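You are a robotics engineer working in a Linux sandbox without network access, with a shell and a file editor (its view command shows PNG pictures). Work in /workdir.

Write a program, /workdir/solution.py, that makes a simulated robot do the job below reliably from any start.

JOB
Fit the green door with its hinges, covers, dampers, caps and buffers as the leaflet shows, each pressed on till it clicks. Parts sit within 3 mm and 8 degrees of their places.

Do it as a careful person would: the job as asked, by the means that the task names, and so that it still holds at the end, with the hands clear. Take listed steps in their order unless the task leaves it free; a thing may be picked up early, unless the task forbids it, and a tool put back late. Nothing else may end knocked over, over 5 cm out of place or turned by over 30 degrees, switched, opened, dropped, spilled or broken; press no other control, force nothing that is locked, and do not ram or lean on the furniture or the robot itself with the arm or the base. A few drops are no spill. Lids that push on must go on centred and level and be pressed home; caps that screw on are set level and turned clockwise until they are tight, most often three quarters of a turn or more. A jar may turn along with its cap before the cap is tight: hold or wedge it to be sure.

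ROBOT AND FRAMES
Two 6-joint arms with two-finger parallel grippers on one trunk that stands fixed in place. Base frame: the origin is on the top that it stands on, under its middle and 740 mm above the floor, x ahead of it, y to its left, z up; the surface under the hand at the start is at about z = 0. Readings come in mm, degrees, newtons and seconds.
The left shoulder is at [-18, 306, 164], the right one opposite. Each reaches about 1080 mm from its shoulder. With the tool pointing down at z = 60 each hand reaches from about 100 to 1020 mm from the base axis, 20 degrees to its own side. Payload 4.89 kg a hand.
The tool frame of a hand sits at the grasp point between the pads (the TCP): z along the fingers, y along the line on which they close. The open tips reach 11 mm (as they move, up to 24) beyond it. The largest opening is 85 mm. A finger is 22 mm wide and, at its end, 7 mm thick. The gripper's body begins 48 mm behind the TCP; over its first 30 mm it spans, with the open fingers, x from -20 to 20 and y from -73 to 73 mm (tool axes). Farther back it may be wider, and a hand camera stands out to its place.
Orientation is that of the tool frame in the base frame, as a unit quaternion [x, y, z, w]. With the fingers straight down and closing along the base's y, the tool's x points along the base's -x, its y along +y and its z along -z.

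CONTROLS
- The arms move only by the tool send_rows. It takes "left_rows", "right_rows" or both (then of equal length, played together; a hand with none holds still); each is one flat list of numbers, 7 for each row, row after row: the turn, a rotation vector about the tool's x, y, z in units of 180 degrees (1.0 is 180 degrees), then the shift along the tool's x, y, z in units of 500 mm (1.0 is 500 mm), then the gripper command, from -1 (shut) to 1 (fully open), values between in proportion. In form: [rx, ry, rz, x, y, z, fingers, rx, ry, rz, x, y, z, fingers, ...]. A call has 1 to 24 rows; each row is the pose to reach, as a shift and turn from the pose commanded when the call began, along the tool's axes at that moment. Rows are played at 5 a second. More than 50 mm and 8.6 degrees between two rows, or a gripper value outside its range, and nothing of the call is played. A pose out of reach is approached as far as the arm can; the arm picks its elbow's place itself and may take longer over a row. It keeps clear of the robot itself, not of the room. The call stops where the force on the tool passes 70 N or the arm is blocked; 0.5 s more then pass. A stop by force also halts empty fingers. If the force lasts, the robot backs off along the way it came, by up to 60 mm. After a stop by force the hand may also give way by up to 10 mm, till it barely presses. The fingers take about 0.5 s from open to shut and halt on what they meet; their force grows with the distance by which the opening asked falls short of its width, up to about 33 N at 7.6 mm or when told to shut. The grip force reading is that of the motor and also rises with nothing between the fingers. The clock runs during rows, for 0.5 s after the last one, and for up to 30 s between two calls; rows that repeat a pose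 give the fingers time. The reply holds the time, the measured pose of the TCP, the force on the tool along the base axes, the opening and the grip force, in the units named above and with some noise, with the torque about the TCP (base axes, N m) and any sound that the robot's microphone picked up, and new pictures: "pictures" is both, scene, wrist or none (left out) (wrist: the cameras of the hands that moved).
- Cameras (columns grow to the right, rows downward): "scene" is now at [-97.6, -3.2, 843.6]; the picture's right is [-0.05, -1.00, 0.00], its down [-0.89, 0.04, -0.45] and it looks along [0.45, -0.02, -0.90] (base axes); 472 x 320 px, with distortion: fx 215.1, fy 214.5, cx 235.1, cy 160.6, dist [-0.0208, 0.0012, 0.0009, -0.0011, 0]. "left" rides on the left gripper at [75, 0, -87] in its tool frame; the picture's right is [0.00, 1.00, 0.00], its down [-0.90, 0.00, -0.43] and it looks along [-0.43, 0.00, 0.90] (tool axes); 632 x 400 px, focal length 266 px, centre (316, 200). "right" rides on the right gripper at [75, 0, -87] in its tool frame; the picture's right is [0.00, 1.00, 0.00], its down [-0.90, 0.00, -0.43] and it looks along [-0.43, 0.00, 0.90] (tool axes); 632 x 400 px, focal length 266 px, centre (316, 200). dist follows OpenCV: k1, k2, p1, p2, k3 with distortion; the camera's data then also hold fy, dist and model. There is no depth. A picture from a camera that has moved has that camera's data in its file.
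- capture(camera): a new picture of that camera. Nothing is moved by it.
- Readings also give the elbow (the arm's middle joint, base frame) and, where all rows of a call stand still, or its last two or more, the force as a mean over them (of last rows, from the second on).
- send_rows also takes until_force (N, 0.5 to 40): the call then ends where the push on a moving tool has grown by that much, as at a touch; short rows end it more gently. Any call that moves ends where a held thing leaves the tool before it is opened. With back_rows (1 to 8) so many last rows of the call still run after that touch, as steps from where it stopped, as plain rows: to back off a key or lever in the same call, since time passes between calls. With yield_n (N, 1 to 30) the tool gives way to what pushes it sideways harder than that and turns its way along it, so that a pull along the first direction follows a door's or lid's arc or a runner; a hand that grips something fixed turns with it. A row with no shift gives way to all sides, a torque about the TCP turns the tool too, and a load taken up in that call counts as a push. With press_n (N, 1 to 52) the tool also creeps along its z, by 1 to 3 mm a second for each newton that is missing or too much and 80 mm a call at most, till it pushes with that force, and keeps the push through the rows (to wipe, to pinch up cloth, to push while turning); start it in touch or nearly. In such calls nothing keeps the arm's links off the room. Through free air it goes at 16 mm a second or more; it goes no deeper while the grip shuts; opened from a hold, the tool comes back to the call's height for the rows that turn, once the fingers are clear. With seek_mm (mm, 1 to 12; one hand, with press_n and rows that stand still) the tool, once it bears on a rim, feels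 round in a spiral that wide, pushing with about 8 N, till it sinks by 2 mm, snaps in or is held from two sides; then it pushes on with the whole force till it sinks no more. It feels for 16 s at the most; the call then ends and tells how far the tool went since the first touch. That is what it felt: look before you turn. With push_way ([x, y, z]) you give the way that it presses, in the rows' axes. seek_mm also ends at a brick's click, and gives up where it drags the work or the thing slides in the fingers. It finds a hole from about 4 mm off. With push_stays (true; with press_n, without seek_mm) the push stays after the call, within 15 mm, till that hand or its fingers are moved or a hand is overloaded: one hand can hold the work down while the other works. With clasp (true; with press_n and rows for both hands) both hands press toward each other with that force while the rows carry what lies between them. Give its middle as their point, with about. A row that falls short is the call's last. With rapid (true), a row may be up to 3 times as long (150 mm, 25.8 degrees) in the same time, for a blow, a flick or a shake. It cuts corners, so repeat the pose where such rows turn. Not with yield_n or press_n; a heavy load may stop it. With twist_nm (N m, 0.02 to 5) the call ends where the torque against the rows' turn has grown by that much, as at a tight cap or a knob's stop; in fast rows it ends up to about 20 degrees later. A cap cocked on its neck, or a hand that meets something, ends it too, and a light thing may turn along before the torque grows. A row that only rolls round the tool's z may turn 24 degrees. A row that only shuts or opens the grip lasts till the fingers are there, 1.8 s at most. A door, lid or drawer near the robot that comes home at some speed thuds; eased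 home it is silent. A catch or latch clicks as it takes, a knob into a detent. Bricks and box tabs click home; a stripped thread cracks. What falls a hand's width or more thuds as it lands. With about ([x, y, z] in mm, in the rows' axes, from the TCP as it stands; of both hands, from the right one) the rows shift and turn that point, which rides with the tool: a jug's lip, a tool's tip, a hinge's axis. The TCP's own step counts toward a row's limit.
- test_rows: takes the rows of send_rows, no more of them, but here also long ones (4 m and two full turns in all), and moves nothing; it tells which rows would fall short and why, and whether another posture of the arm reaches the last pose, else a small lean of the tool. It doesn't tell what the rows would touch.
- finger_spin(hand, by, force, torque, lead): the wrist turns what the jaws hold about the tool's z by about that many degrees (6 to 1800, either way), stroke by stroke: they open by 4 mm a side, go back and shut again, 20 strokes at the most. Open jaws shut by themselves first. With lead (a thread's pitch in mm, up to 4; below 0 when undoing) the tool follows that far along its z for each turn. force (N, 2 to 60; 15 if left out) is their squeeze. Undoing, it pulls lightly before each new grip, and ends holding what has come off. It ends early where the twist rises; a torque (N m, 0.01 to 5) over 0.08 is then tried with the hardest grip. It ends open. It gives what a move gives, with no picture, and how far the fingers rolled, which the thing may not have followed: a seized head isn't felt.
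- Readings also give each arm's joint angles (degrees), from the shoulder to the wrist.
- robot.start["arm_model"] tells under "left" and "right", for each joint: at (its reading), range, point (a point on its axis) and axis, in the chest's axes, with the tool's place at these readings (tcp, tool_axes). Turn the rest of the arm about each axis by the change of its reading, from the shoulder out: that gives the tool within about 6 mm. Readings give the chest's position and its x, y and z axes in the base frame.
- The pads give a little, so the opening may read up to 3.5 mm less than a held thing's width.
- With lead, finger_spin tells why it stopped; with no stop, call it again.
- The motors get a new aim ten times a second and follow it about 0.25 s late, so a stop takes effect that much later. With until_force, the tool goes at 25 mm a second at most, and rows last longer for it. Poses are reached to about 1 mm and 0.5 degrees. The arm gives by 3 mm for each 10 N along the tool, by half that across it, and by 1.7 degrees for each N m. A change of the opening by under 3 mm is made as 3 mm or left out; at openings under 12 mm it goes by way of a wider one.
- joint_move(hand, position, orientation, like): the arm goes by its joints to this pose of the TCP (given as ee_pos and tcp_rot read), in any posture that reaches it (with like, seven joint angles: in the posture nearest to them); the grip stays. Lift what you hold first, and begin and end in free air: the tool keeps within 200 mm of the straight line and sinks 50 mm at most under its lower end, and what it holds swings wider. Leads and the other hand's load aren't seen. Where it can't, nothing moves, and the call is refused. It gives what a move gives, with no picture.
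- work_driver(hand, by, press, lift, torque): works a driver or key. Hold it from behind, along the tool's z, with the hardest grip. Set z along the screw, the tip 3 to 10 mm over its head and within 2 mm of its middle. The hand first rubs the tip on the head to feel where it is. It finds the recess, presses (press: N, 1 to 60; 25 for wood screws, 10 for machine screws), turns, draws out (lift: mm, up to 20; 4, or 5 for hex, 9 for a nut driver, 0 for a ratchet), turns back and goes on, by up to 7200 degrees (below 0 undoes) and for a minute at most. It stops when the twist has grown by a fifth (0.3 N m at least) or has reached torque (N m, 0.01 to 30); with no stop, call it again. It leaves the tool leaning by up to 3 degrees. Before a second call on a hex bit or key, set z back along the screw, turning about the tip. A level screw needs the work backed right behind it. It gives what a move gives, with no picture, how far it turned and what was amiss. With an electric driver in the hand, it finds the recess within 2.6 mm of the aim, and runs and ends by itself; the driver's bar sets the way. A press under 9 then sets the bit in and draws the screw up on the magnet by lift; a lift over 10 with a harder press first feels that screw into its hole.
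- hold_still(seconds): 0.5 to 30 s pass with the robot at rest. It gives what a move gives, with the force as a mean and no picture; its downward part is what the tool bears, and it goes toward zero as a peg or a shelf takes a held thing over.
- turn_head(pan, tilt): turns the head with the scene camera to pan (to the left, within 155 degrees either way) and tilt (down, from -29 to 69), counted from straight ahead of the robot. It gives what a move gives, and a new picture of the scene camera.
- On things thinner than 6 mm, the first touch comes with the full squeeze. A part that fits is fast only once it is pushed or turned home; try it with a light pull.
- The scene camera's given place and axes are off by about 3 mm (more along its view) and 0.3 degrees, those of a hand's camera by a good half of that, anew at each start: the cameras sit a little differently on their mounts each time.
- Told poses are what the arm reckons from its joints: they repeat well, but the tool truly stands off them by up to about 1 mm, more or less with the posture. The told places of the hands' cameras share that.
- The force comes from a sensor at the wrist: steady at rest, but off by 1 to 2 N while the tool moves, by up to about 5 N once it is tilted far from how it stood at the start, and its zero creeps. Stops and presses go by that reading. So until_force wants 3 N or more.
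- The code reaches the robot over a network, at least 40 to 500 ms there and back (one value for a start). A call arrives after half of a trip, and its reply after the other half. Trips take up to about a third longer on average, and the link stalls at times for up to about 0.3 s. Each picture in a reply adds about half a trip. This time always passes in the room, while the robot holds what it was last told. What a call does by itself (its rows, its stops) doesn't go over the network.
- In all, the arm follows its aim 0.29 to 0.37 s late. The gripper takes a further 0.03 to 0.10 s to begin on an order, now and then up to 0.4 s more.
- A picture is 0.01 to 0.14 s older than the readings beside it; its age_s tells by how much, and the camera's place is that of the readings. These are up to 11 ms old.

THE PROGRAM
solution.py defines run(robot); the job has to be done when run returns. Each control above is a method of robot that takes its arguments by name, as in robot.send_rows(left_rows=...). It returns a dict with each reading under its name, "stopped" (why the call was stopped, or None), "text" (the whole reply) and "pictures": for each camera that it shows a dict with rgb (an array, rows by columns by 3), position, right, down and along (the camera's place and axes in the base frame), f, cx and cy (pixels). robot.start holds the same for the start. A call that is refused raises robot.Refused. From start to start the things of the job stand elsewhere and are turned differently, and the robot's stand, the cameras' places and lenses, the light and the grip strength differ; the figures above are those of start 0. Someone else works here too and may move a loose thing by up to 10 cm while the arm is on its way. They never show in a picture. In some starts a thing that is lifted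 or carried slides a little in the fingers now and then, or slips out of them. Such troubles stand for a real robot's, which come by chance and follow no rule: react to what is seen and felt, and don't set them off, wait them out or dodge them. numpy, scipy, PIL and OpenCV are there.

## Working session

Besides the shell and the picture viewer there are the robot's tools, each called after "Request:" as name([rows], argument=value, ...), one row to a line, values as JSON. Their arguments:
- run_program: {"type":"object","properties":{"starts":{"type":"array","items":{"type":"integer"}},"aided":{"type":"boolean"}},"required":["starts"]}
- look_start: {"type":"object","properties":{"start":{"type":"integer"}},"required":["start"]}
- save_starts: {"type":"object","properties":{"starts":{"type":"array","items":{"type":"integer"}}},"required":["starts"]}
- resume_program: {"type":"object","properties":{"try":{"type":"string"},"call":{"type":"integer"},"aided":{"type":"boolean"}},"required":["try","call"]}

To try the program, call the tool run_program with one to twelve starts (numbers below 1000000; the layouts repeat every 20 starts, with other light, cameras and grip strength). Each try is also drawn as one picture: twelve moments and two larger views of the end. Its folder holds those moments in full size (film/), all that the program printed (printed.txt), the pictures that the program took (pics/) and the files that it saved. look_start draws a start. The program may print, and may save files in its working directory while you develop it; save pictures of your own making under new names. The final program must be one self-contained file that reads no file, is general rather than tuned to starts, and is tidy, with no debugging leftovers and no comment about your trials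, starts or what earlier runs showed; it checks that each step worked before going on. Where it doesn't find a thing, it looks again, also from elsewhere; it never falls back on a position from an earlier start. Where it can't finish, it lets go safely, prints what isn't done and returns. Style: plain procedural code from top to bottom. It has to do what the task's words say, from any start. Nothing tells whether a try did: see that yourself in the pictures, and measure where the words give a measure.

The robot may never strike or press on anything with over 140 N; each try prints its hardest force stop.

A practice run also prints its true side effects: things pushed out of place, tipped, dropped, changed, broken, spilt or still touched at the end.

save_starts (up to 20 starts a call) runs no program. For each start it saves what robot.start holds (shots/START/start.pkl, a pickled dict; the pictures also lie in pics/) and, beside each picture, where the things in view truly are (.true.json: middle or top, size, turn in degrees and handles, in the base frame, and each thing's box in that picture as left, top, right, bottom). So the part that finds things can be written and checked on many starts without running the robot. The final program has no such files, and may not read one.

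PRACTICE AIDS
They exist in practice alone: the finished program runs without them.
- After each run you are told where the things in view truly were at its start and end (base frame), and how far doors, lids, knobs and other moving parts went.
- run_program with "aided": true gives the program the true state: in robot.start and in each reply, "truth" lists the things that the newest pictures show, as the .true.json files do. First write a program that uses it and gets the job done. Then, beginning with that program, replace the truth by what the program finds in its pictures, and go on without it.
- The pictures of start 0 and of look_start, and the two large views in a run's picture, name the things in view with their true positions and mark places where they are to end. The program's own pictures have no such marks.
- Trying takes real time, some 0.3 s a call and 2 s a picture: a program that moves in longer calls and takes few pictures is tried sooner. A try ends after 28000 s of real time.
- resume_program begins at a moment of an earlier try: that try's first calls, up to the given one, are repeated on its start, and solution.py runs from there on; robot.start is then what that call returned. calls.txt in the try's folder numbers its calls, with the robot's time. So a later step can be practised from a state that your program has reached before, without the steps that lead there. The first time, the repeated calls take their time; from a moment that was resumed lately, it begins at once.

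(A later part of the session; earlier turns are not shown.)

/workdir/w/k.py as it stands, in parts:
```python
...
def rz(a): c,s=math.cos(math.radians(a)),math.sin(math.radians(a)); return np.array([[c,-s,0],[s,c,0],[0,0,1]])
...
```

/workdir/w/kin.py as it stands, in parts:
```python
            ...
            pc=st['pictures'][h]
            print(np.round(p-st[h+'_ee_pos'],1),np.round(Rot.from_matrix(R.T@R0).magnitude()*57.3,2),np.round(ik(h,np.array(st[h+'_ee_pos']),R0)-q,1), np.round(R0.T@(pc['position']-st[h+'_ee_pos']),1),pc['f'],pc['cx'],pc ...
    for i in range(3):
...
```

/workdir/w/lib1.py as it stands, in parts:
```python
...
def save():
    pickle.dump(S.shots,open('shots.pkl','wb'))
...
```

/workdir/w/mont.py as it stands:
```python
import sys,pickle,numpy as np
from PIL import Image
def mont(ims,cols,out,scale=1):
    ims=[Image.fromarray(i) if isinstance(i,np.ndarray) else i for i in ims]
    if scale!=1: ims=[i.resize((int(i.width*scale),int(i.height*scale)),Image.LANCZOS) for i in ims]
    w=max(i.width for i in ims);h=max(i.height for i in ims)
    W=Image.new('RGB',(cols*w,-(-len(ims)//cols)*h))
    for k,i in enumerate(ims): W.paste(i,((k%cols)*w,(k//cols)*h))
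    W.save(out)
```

View /workdir/w/a.png

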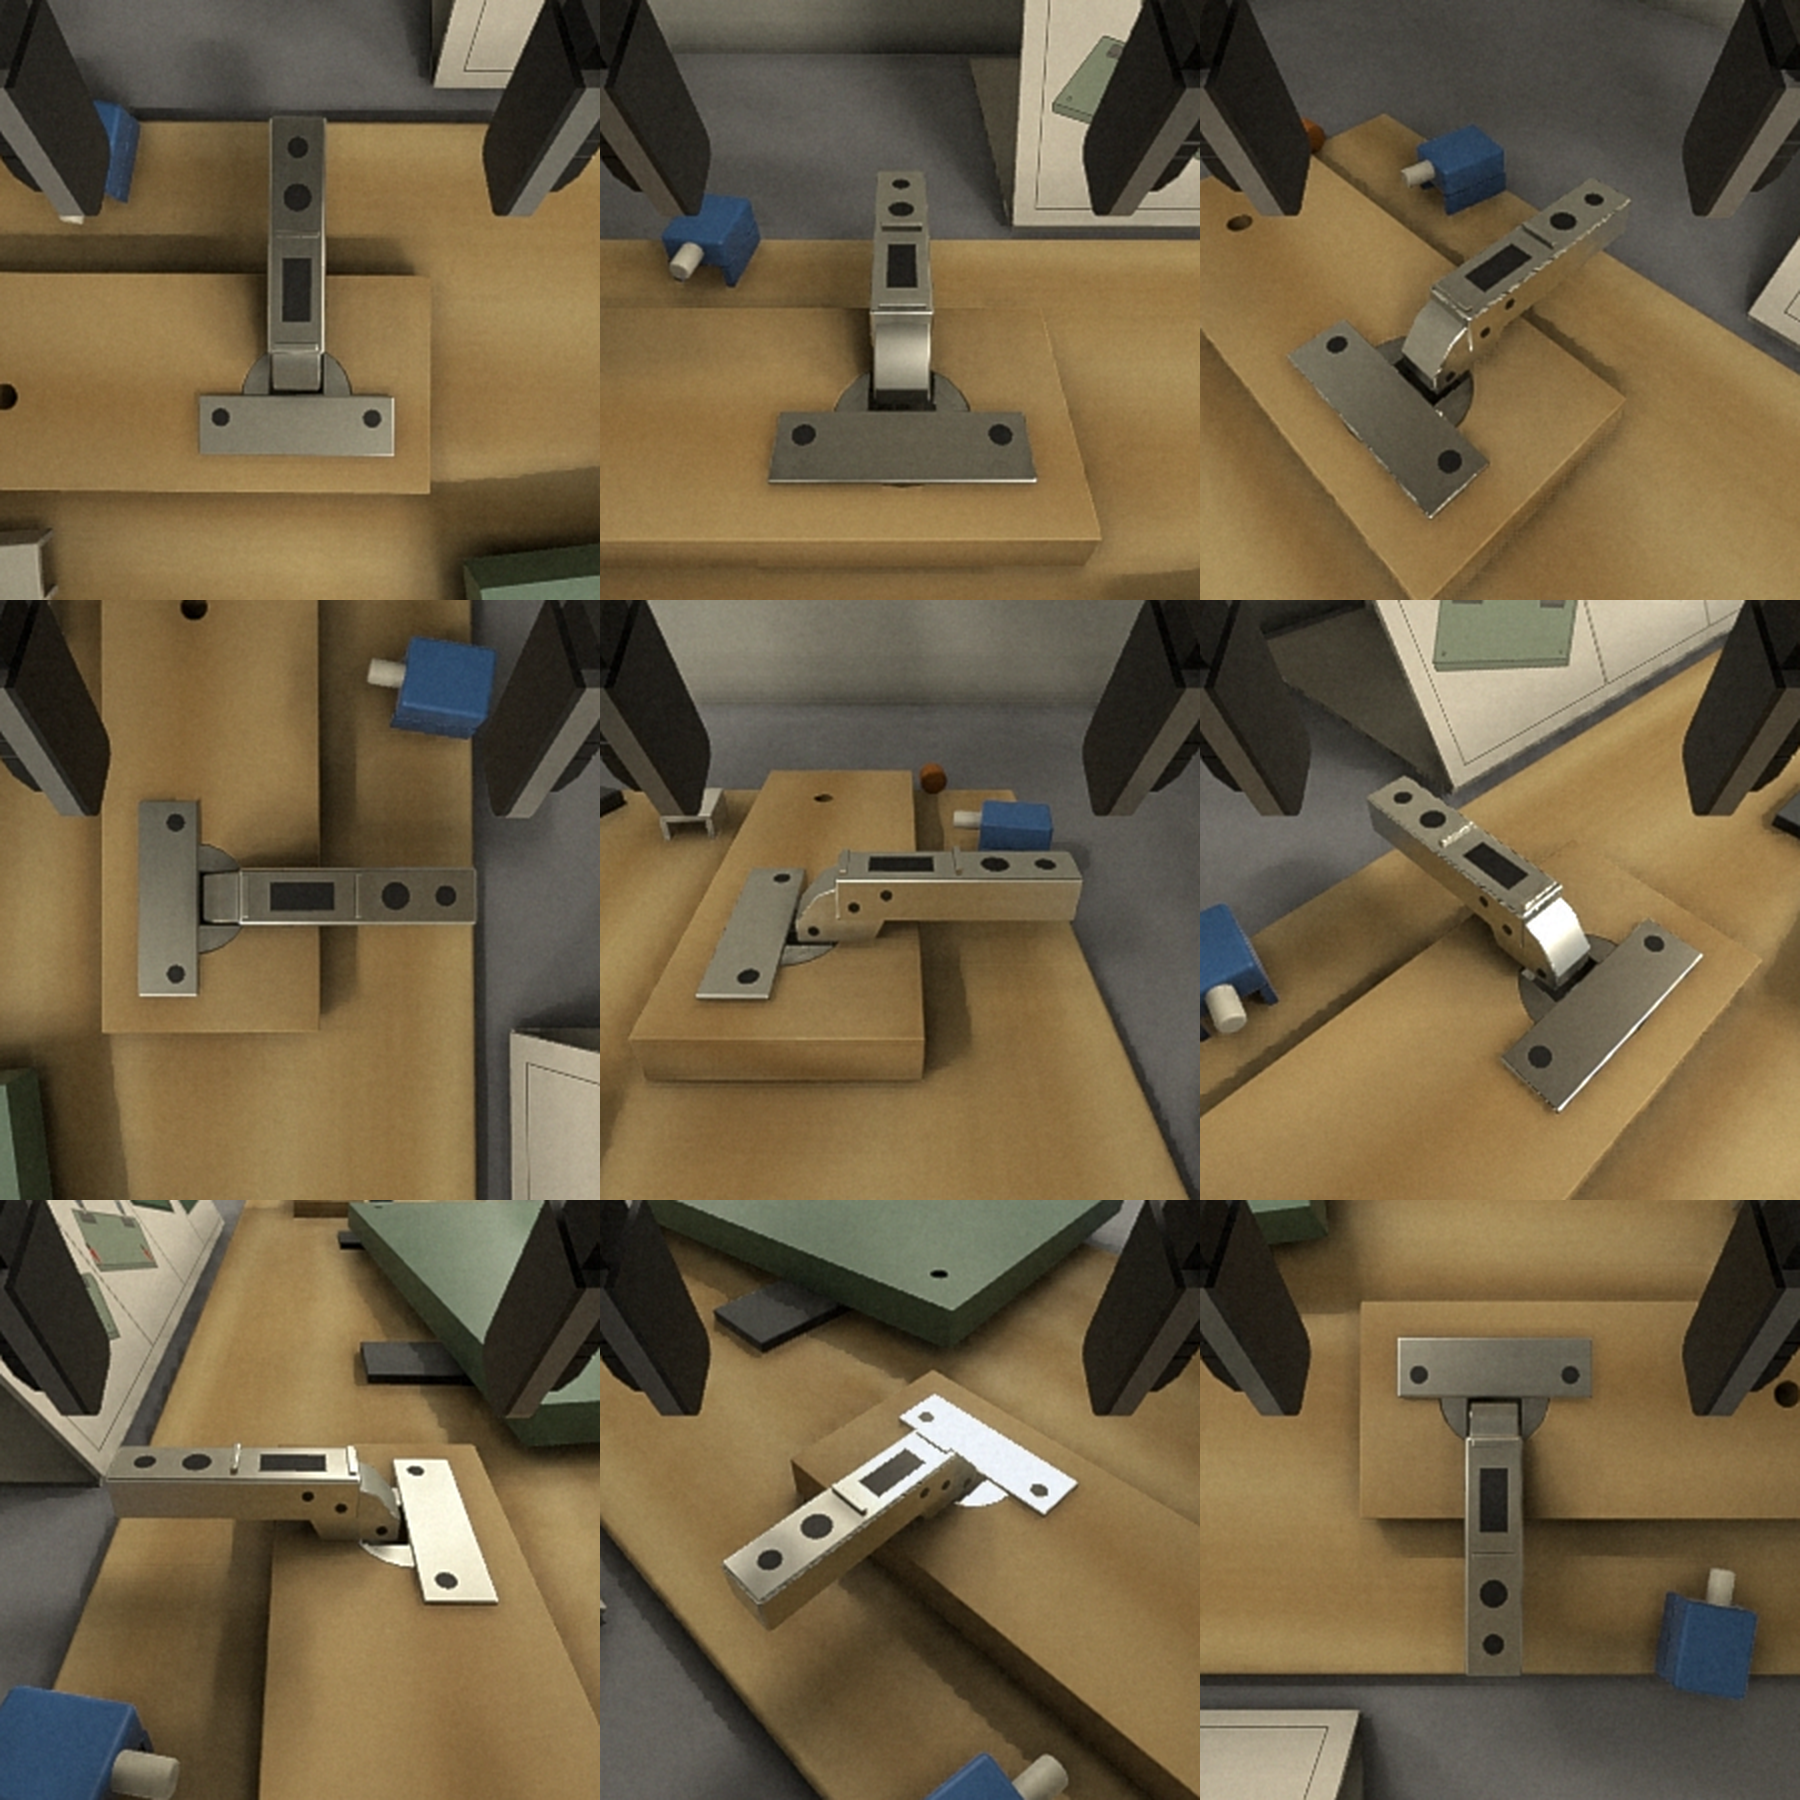

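View /workdir/w/b.png

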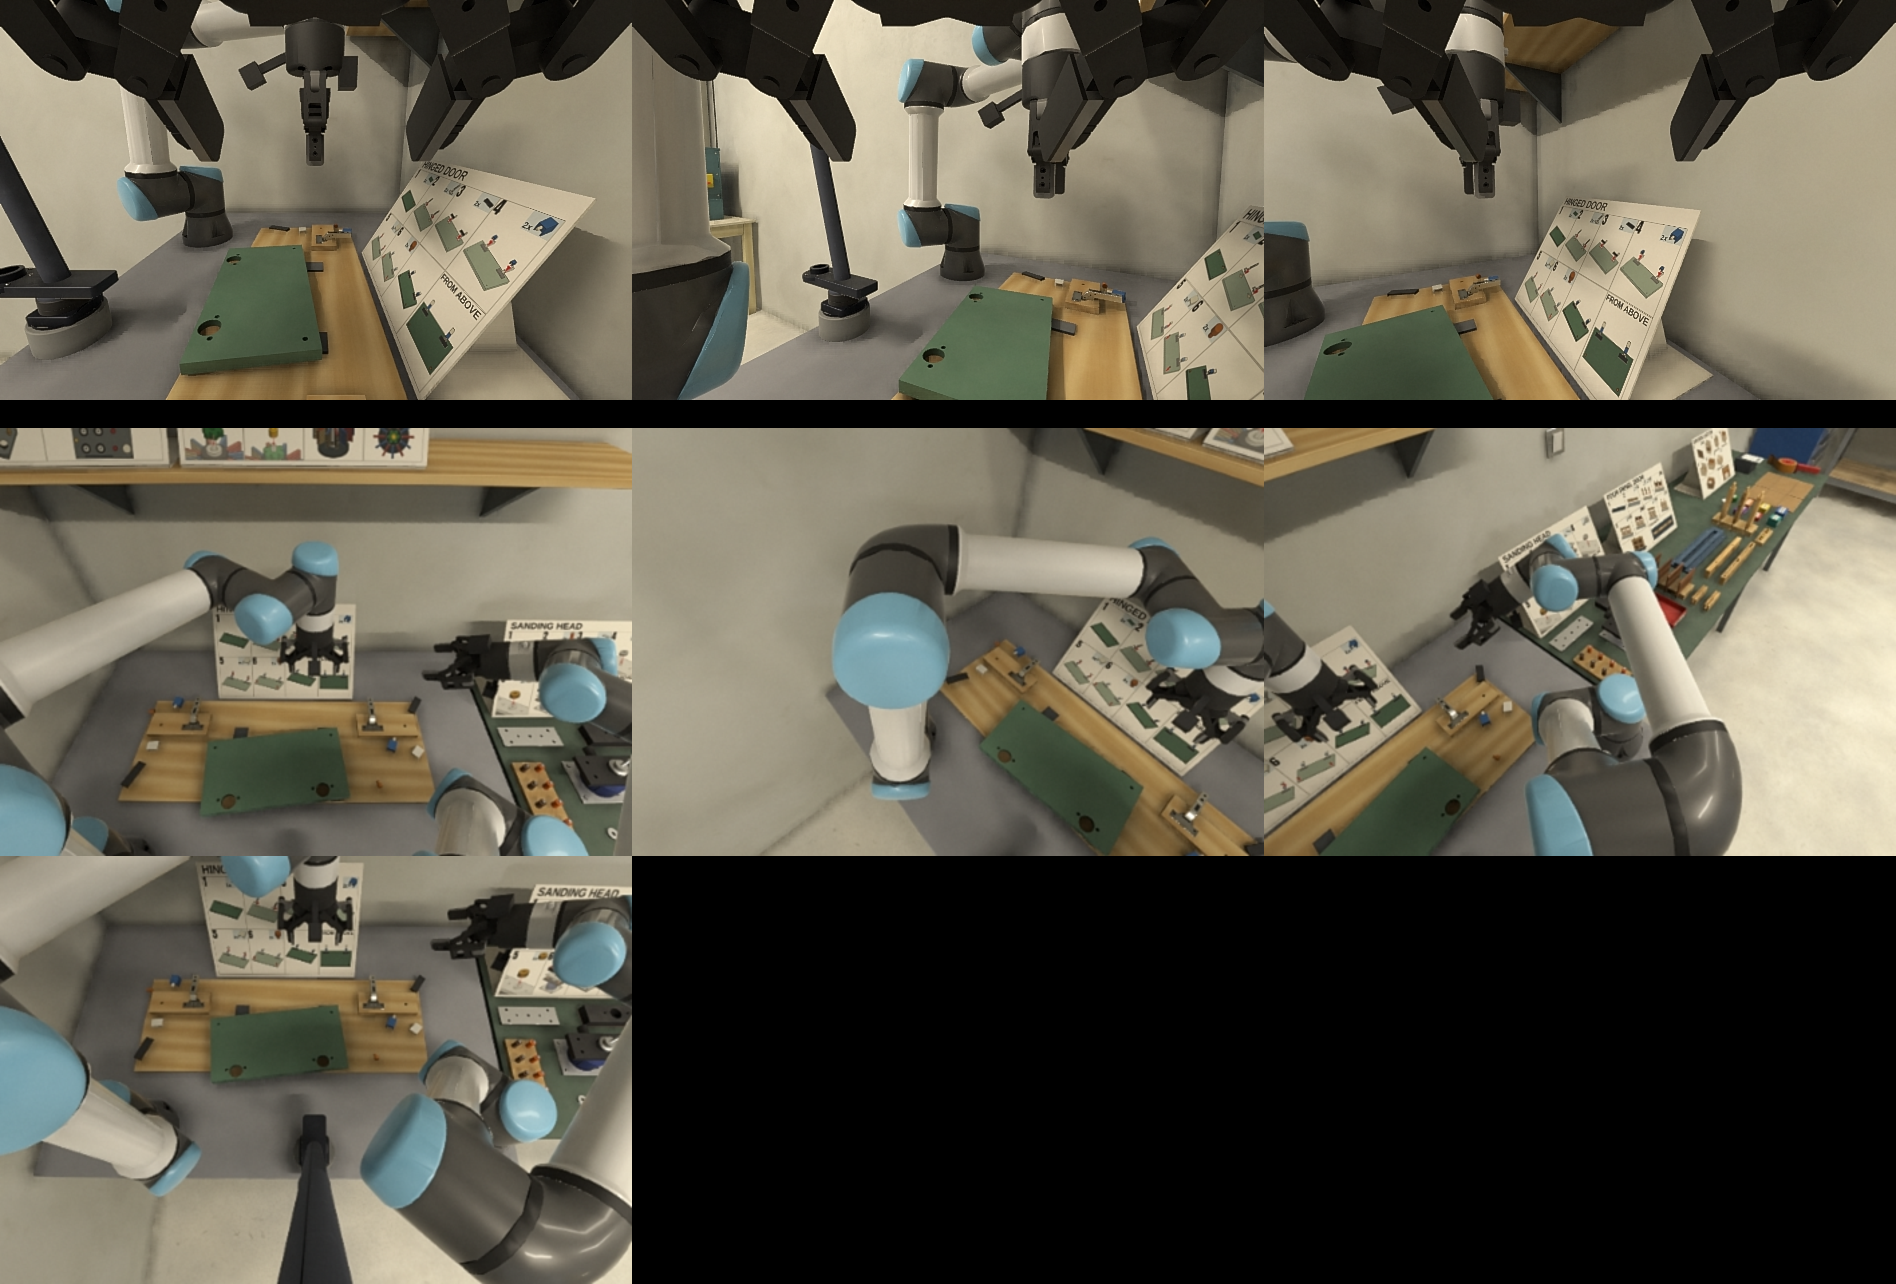

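```bash
cd /workdir/w; python3 -c "
from mont import *
from k import *
s=pickle.load(open('../runs/005_start5/shots.pkl','rb'))
ims=[]
def c(i,r):
    return Image.fromarray(s[i]['rgb'][::-1,::-1][200-r:200+r,316-r:316+r].copy()).resize((300,300),Image.BICUBIC)
for i in (9,10,11,12,13,15): ims.append(c(i,50))
for i in (17,18,19,21): ims.append(c(i,90))
for i in (22,23,24,25,26,28,29,30): ims.append(c(i,55))
for i in (32,33,35,36,38,40): ims.append(c(i,30))
mont(ims,6,'a.png',1)
"
```

```text
(no output)
```

View /workdir/w/a.png

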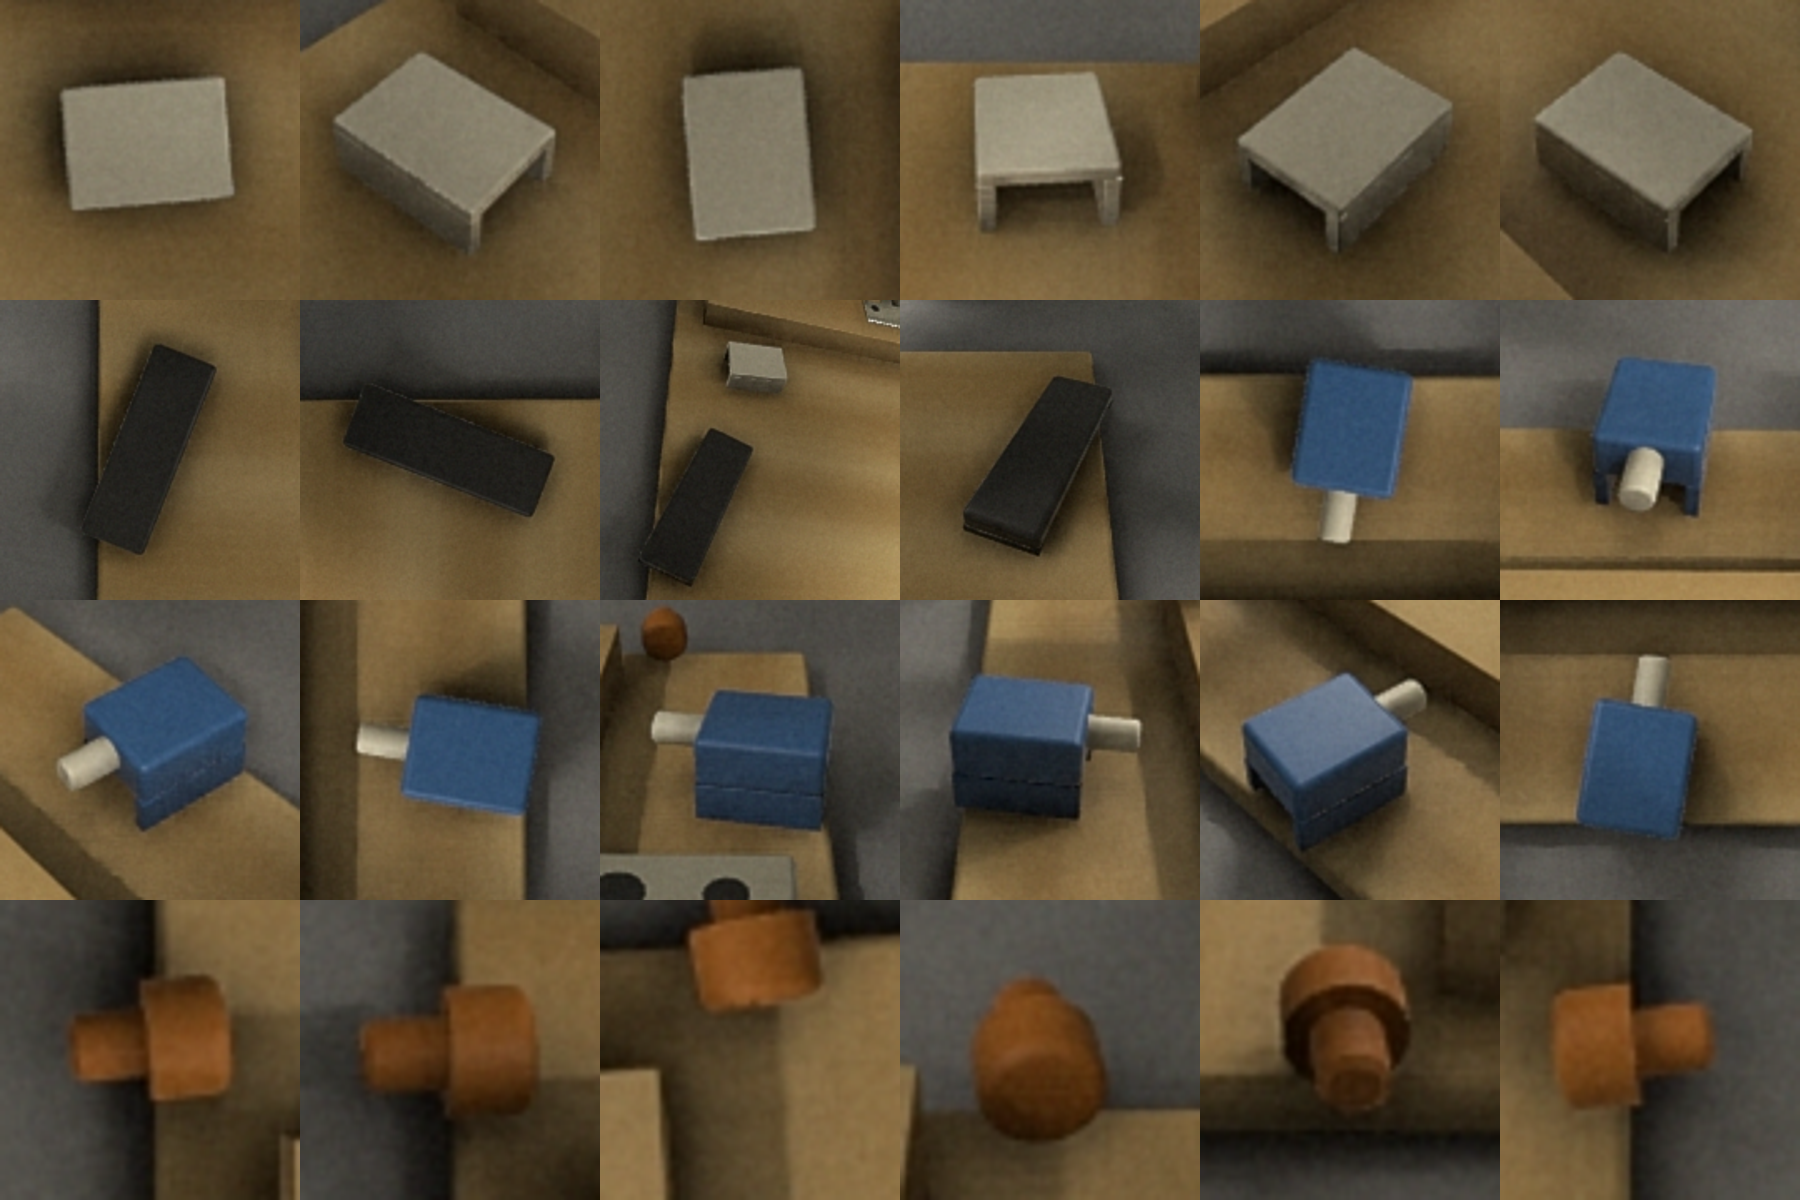

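```bash
cd /workdir/w; cat > meas.py <<'E'
from mont import *
from k import *
import cv2
from scipy.optimize import least_squares
def cam(d,c=np.zeros(7)):
    R=np.array([d['right'],d['down'],d['along']]).T
    u,_,v=np.linalg.svd(R); R=u@v
    return np.array(d['position'])+R@c[:3], R@Rot.from_rotvec(c[3:6],degrees=True).as_matrix(), d['f']*(1+c[6]/100)
def proj(d,P,c=np.zeros(7),off=-0.5):
    p,R,f=cam(d,c); X=(np.atleast_2d(P)-p)@R
    return X[:,:2]/X[:,2:]*f+[d['cx']+off,d['cy']+off],X[:,2]
def blob(d,uv,r):
    g=d['rgb'].astype(np.float32).mean(2)
    for it in range(4):
        x,y=np.round(uv).astype(int); k=int(r*1.7+3)
        if not(k<x<632-k and k<y<400-k): return None
        w=g[y-k:y+k+1,x-k:x+k+1]
        lo=np.percentile(w,3); hi=np.percentile(w,60)
        m=(w<(lo+hi)/2).astype(np.uint8)
        n,l,st,ce=cv2.connectedComponentsWithStats(m)
        best=None
        for i in range(1,n):
            if st[i,4]<0.3*np.pi*r*r*0.6 or st[i,4]>2*np.pi*r*r: continue
            if best is None or np.linalg.norm(ce[i]-k)<np.linalg.norm(ce[best]-k): best=i
        if best is None: return None
        mm=cv2.dilate((l==best).astype(np.uint8),np.ones((3,3)))
        ww=np.clip((hi-w)/(hi-lo)*1.4-0.2,0,1)*mm
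        yy,xx=np.mgrid[:2*k+1,:2*k+1]
        uv=np.array([(ww*xx).sum(),(ww*yy).sum()])/ww.sum()+[x-k,y-k]
    return uv,ww.sum()
def ortho(d,o,ex,ey,xr,yr,c,sc=8,grid=5):
    xs=np.arange(xr[0],xr[1],1/sc); ys=np.arange(yr[1],yr[0],-1/sc)
    X,Y=np.meshgrid(xs,ys)
    P=np.array(o)+X.reshape(-1,1)*ex+Y.reshape(-1,1)*ey
    uv,_=proj(d,P,c); uv=uv.astype(np.float32).reshape(*X.shape,2)
    im=cv2.remap(d['rgb'],uv[...,0],uv[...,1],cv2.INTER_CUBIC)
    im=np.clip(255*(im/255.)**0.7,0,255).astype(np.uint8).copy()
    for x in range(int(np.ceil(xr[0]/grid))*grid,int(xr[1])+1,grid):
        for y in range(int(np.ceil(yr[0]/grid))*grid,int(yr[1])+1,grid):
            u,v=int(round((x-xr[0])*sc)),int(round((yr[1]-y)*sc))
            cv2.drawMarker(im,(u,v),(255,0,0) if x%(2*grid)==0 and y%(2*grid)==0 else (0,255,255),cv2.MARKER_CROSS,5,1)
            if y==int(np.ceil(yr[0]/grid))*grid and x%(2*grid)==0: cv2.putText(im,str(x),(u-8,im.shape[0]-3),0,0.4,(255,255,0),1)
            if x==int(np.ceil(xr[0]/grid))*grid and y%(2*grid)==0: cv2.putText(im,str(y),(2,v+4),0,0.4,(255,255,0),1)
    return im
E
cat > m1.py <<'E'
from meas import *
s=pickle.load(open('../runs/005_start5/shots.pkl','rb'))
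Rd=rz(97); D=np.array([293,101,34.])
pts=[([426,348+24,27],2.7),([426,348-24,27],2.7),([476,348,49],3.5),([490,348,49],2.8)]
for x,y in ((165,-78),(-165,-78),(110+24,67),(110-24,67),(-110+24,67),(-110-24,67)): pts.append((D+Rd@[x,y,0],4))
P=np.array([p for p,r in pts],float); c=np.zeros(7)
for i in (0,42,43,44): print(i,np.round(proj(s[i],P)[0]).tolist())
ims=[ortho(s[0],[435,348,27],[1,0,0],[0,1,0],(-25,80),(-35,35),c,6),ortho(s[43],D,Rd[:,0],Rd[:,1],(-190,190),(-105,105),c,2.5,10)]
mont(ims,2,'a.png')
E
python3 m1.py
```

```text
0 [[354.0, 159.0], [279.0, 159.0], [316.0, 243.0], [316.0, 268.0], [196.0, 32.0], [-344.0, 94.0], [117.0, -201.0], [38.0, -192.0], [-245.0, -160.0], [-324.0, -152.0]]
42 [[586.0, 334.0], [538.0, 334.0], [583.0, 400.0], [583.0, 415.0], [494.0, 259.0], [158.0, 298.0], [445.0, 115.0], [396.0, 120.0], [220.0, 141.0], [171.0, 147.0]]
43 [[451.0, -72.0], [450.0, -23.0], [518.0, -69.0], [533.0, -69.0], [376.0, 22.0], [415.0, 359.0], [231.0, 72.0], [237.0, 121.0], [258.0, 296.0], [264.0, 345.0]]
44 [[69.0, 19.0], [116.0, 28.0], [81.0, -47.0], [84.0, -63.0], [149.0, 109.0], [488.0, 127.0], [174.0, 260.0], [223.0, 263.0], [399.0, 272.0], [448.0, 274.0]]
```

View /workdir/w/a.png

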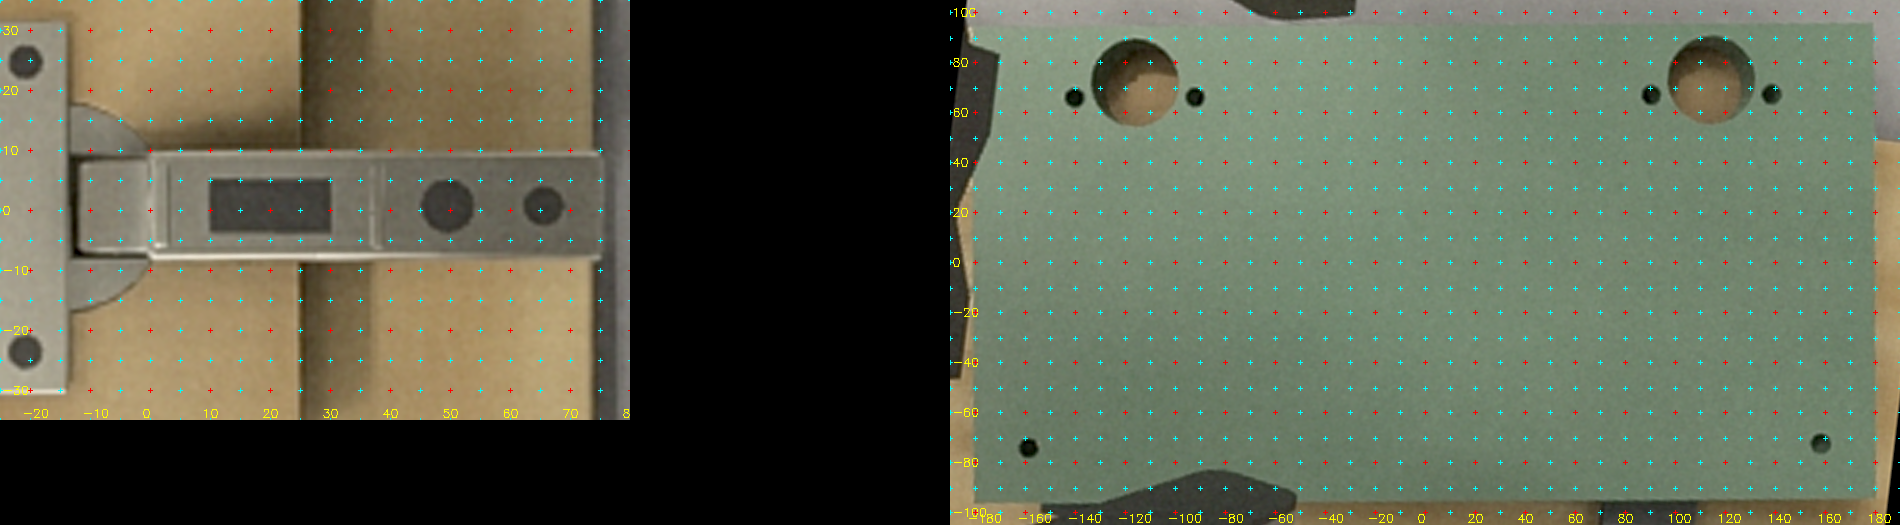

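```bash
cd /workdir/w; cat > m1.py <<'E'
from meas import *
s=pickle.load(open('../runs/005_start5/shots.pkl','rb'))
Rd=rz(97.2); D=np.array([293,101,34.])
pts=[([414,348+24,27],2.7),([414,348-24,27],2.7),([474,348,49],3.5),([487,348,49],2.8)]
for x,y in ((158,-73),(-158,-73),(115+24,66.5),(115-24,66.5),(-115+24,66.5),(-115-24,66.5)): pts.append((D+Rd@[x,y,0],4))
P=np.array([p for p,r in pts],float); c=np.zeros(7)
for it in range(3):
    obs=[]
    for i in list(range(9))+list(range(42,54)):
        uv,z=proj(s[i],P,c)
        for j in range(len(P)):
            if z[j]<50 or (j<4)!=(i<9): continue
            b=blob(s[i],uv[j],pts[j][1]*266/z[j]*0.9)
            if b is not None and np.linalg.norm(b[0]-uv[j])<(8,3,1.5)[it]: obs.append((i,j,b[0],np.sqrt(b[1]/np.pi)*z[j]/266))
    def res(x): return np.concatenate([proj(s[i],x[7:].reshape(-1,3)[j],x[:7])[0][0]-u for i,j,u,_ in obs]+[x[:7]*0.02])
    r=least_squares(res,np.r_[c,P.ravel()],loss='soft_l1',f_scale=0.3); c=r.x[:7]; P=r.x[7:].reshape(-1,3)
    print(len(obs),np.std(r.fun),np.round(c,2))
print(np.round(P[:4],2)); print(np.round((P[4:]-D)@Rd,2))
for i in sorted(set(o[0] for o in obs)):
    e=np.array([proj(s[i],P[j],c)[0][0]-u for k,j,u,_ in obs if k==i]); print(i,len(e),np.round(e.mean(0),2),np.round(e.std(0),2))
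print([round(np.max([o[3] for o in obs if o[1]==j]),2) for j in range(len(P))])
np.save('c5.npy',c)
o=np.array([P[0,0]+6,P[:2,1].mean(),25]); print(o)
ex,ey,ez=np.eye(3)
ims=[ortho(s[3],o+[0,0,P[0,2]-25],ex,ey,(-25,85),(-35,35),c,8),ortho(s[3],o+[0,0,P[2,2]-25],ex,ey,(-25,85),(-15,15),c,8),ortho(s[4],o+[0,-7.5,0],ex,ez,(-25,85),(-15,35),c,8),ortho(s[6],o+[0,7.5,0],ex,ez,(-25,85),(-15,35),c,8)]
mont(ims,2,'a.png')
E
python3 m1.py
```

```text
54 0.1815618797433721 [-1.05 -0.58 -1.33  0.01  0.06  0.01  1.15]
68 0.2062005538222637 [-1.07 -0.6  -0.65  0.01  0.06  0.01  0.92]
68 0.20619816789973844 [-1.07 -0.6  -0.65  0.01  0.06  0.01  0.92]
[[413.6  371.94  26.06]
 [413.53 323.58  26.02]
 [480.04 347.73  46.27]
 [494.15 347.73  46.28]]
[[ 158.11  -71.91   -0.78]
 [-157.79  -72.38   -0.63]
 [ 138.97   67.54   -1.11]
 [  90.76   67.37   -0.65]
 [ -90.77   67.18   -0.56]
 [-138.99   67.17   -1.01]]
0 4 [0.13 0.09] [0.05 0.08]
1 4 [ 0.14 -0.1 ] [0.05 0.04]
2 4 [-0.19  0.11] [0.04 0.08]
3 4 [ 0.16 -0.  ] [0.08 0.04]
4 4 [-0.53  0.  ] [0.08 0.1 ]
5 4 [-0.09 -0.17] [0.13 0.06]
6 4 [-0.44 -0.07] [0.09 0.11]
7 4 [-0.09  0.25] [0.03 0.05]
8 4 [ 0.3  -0.38] [0.06 0.07]
42 5 [ 0.01 -0.12] [0.07 0.13]
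43 6 [-0.08  0.06] [0.12 0.09]
44 3 [0.13 0.02] [0.06 0.06]
45 6 [0.03 0.02] [0.03 0.2 ]
46 2 [0.01 0.21] [0.08 0.14]
47 2 [ 0.14 -0.07] [0.16 0.05]
48 2 [0.42 0.39] [0.18 0.06]
49 2 [0.   0.14] [0.02 0.02]
50 1 [ 0.29 -0.09] [0. 0.]
51 1 [ 0.17 -0.13] [0. 0.]
52 1 [-0.05 -0.15] [0. 0.]
53 1 [-0.03 -0.08] [0. 0.]
[np.float64(2.88), np.float64(2.9), np.float64(3.96), np.float64(2.94), np.float64(4.03), np.float64(4.0), np.float64(4.01), np.float64(3.99), np.float64(4.02), np.float64(4.02)]
[419.59931355 347.75829145  25.        ]
```

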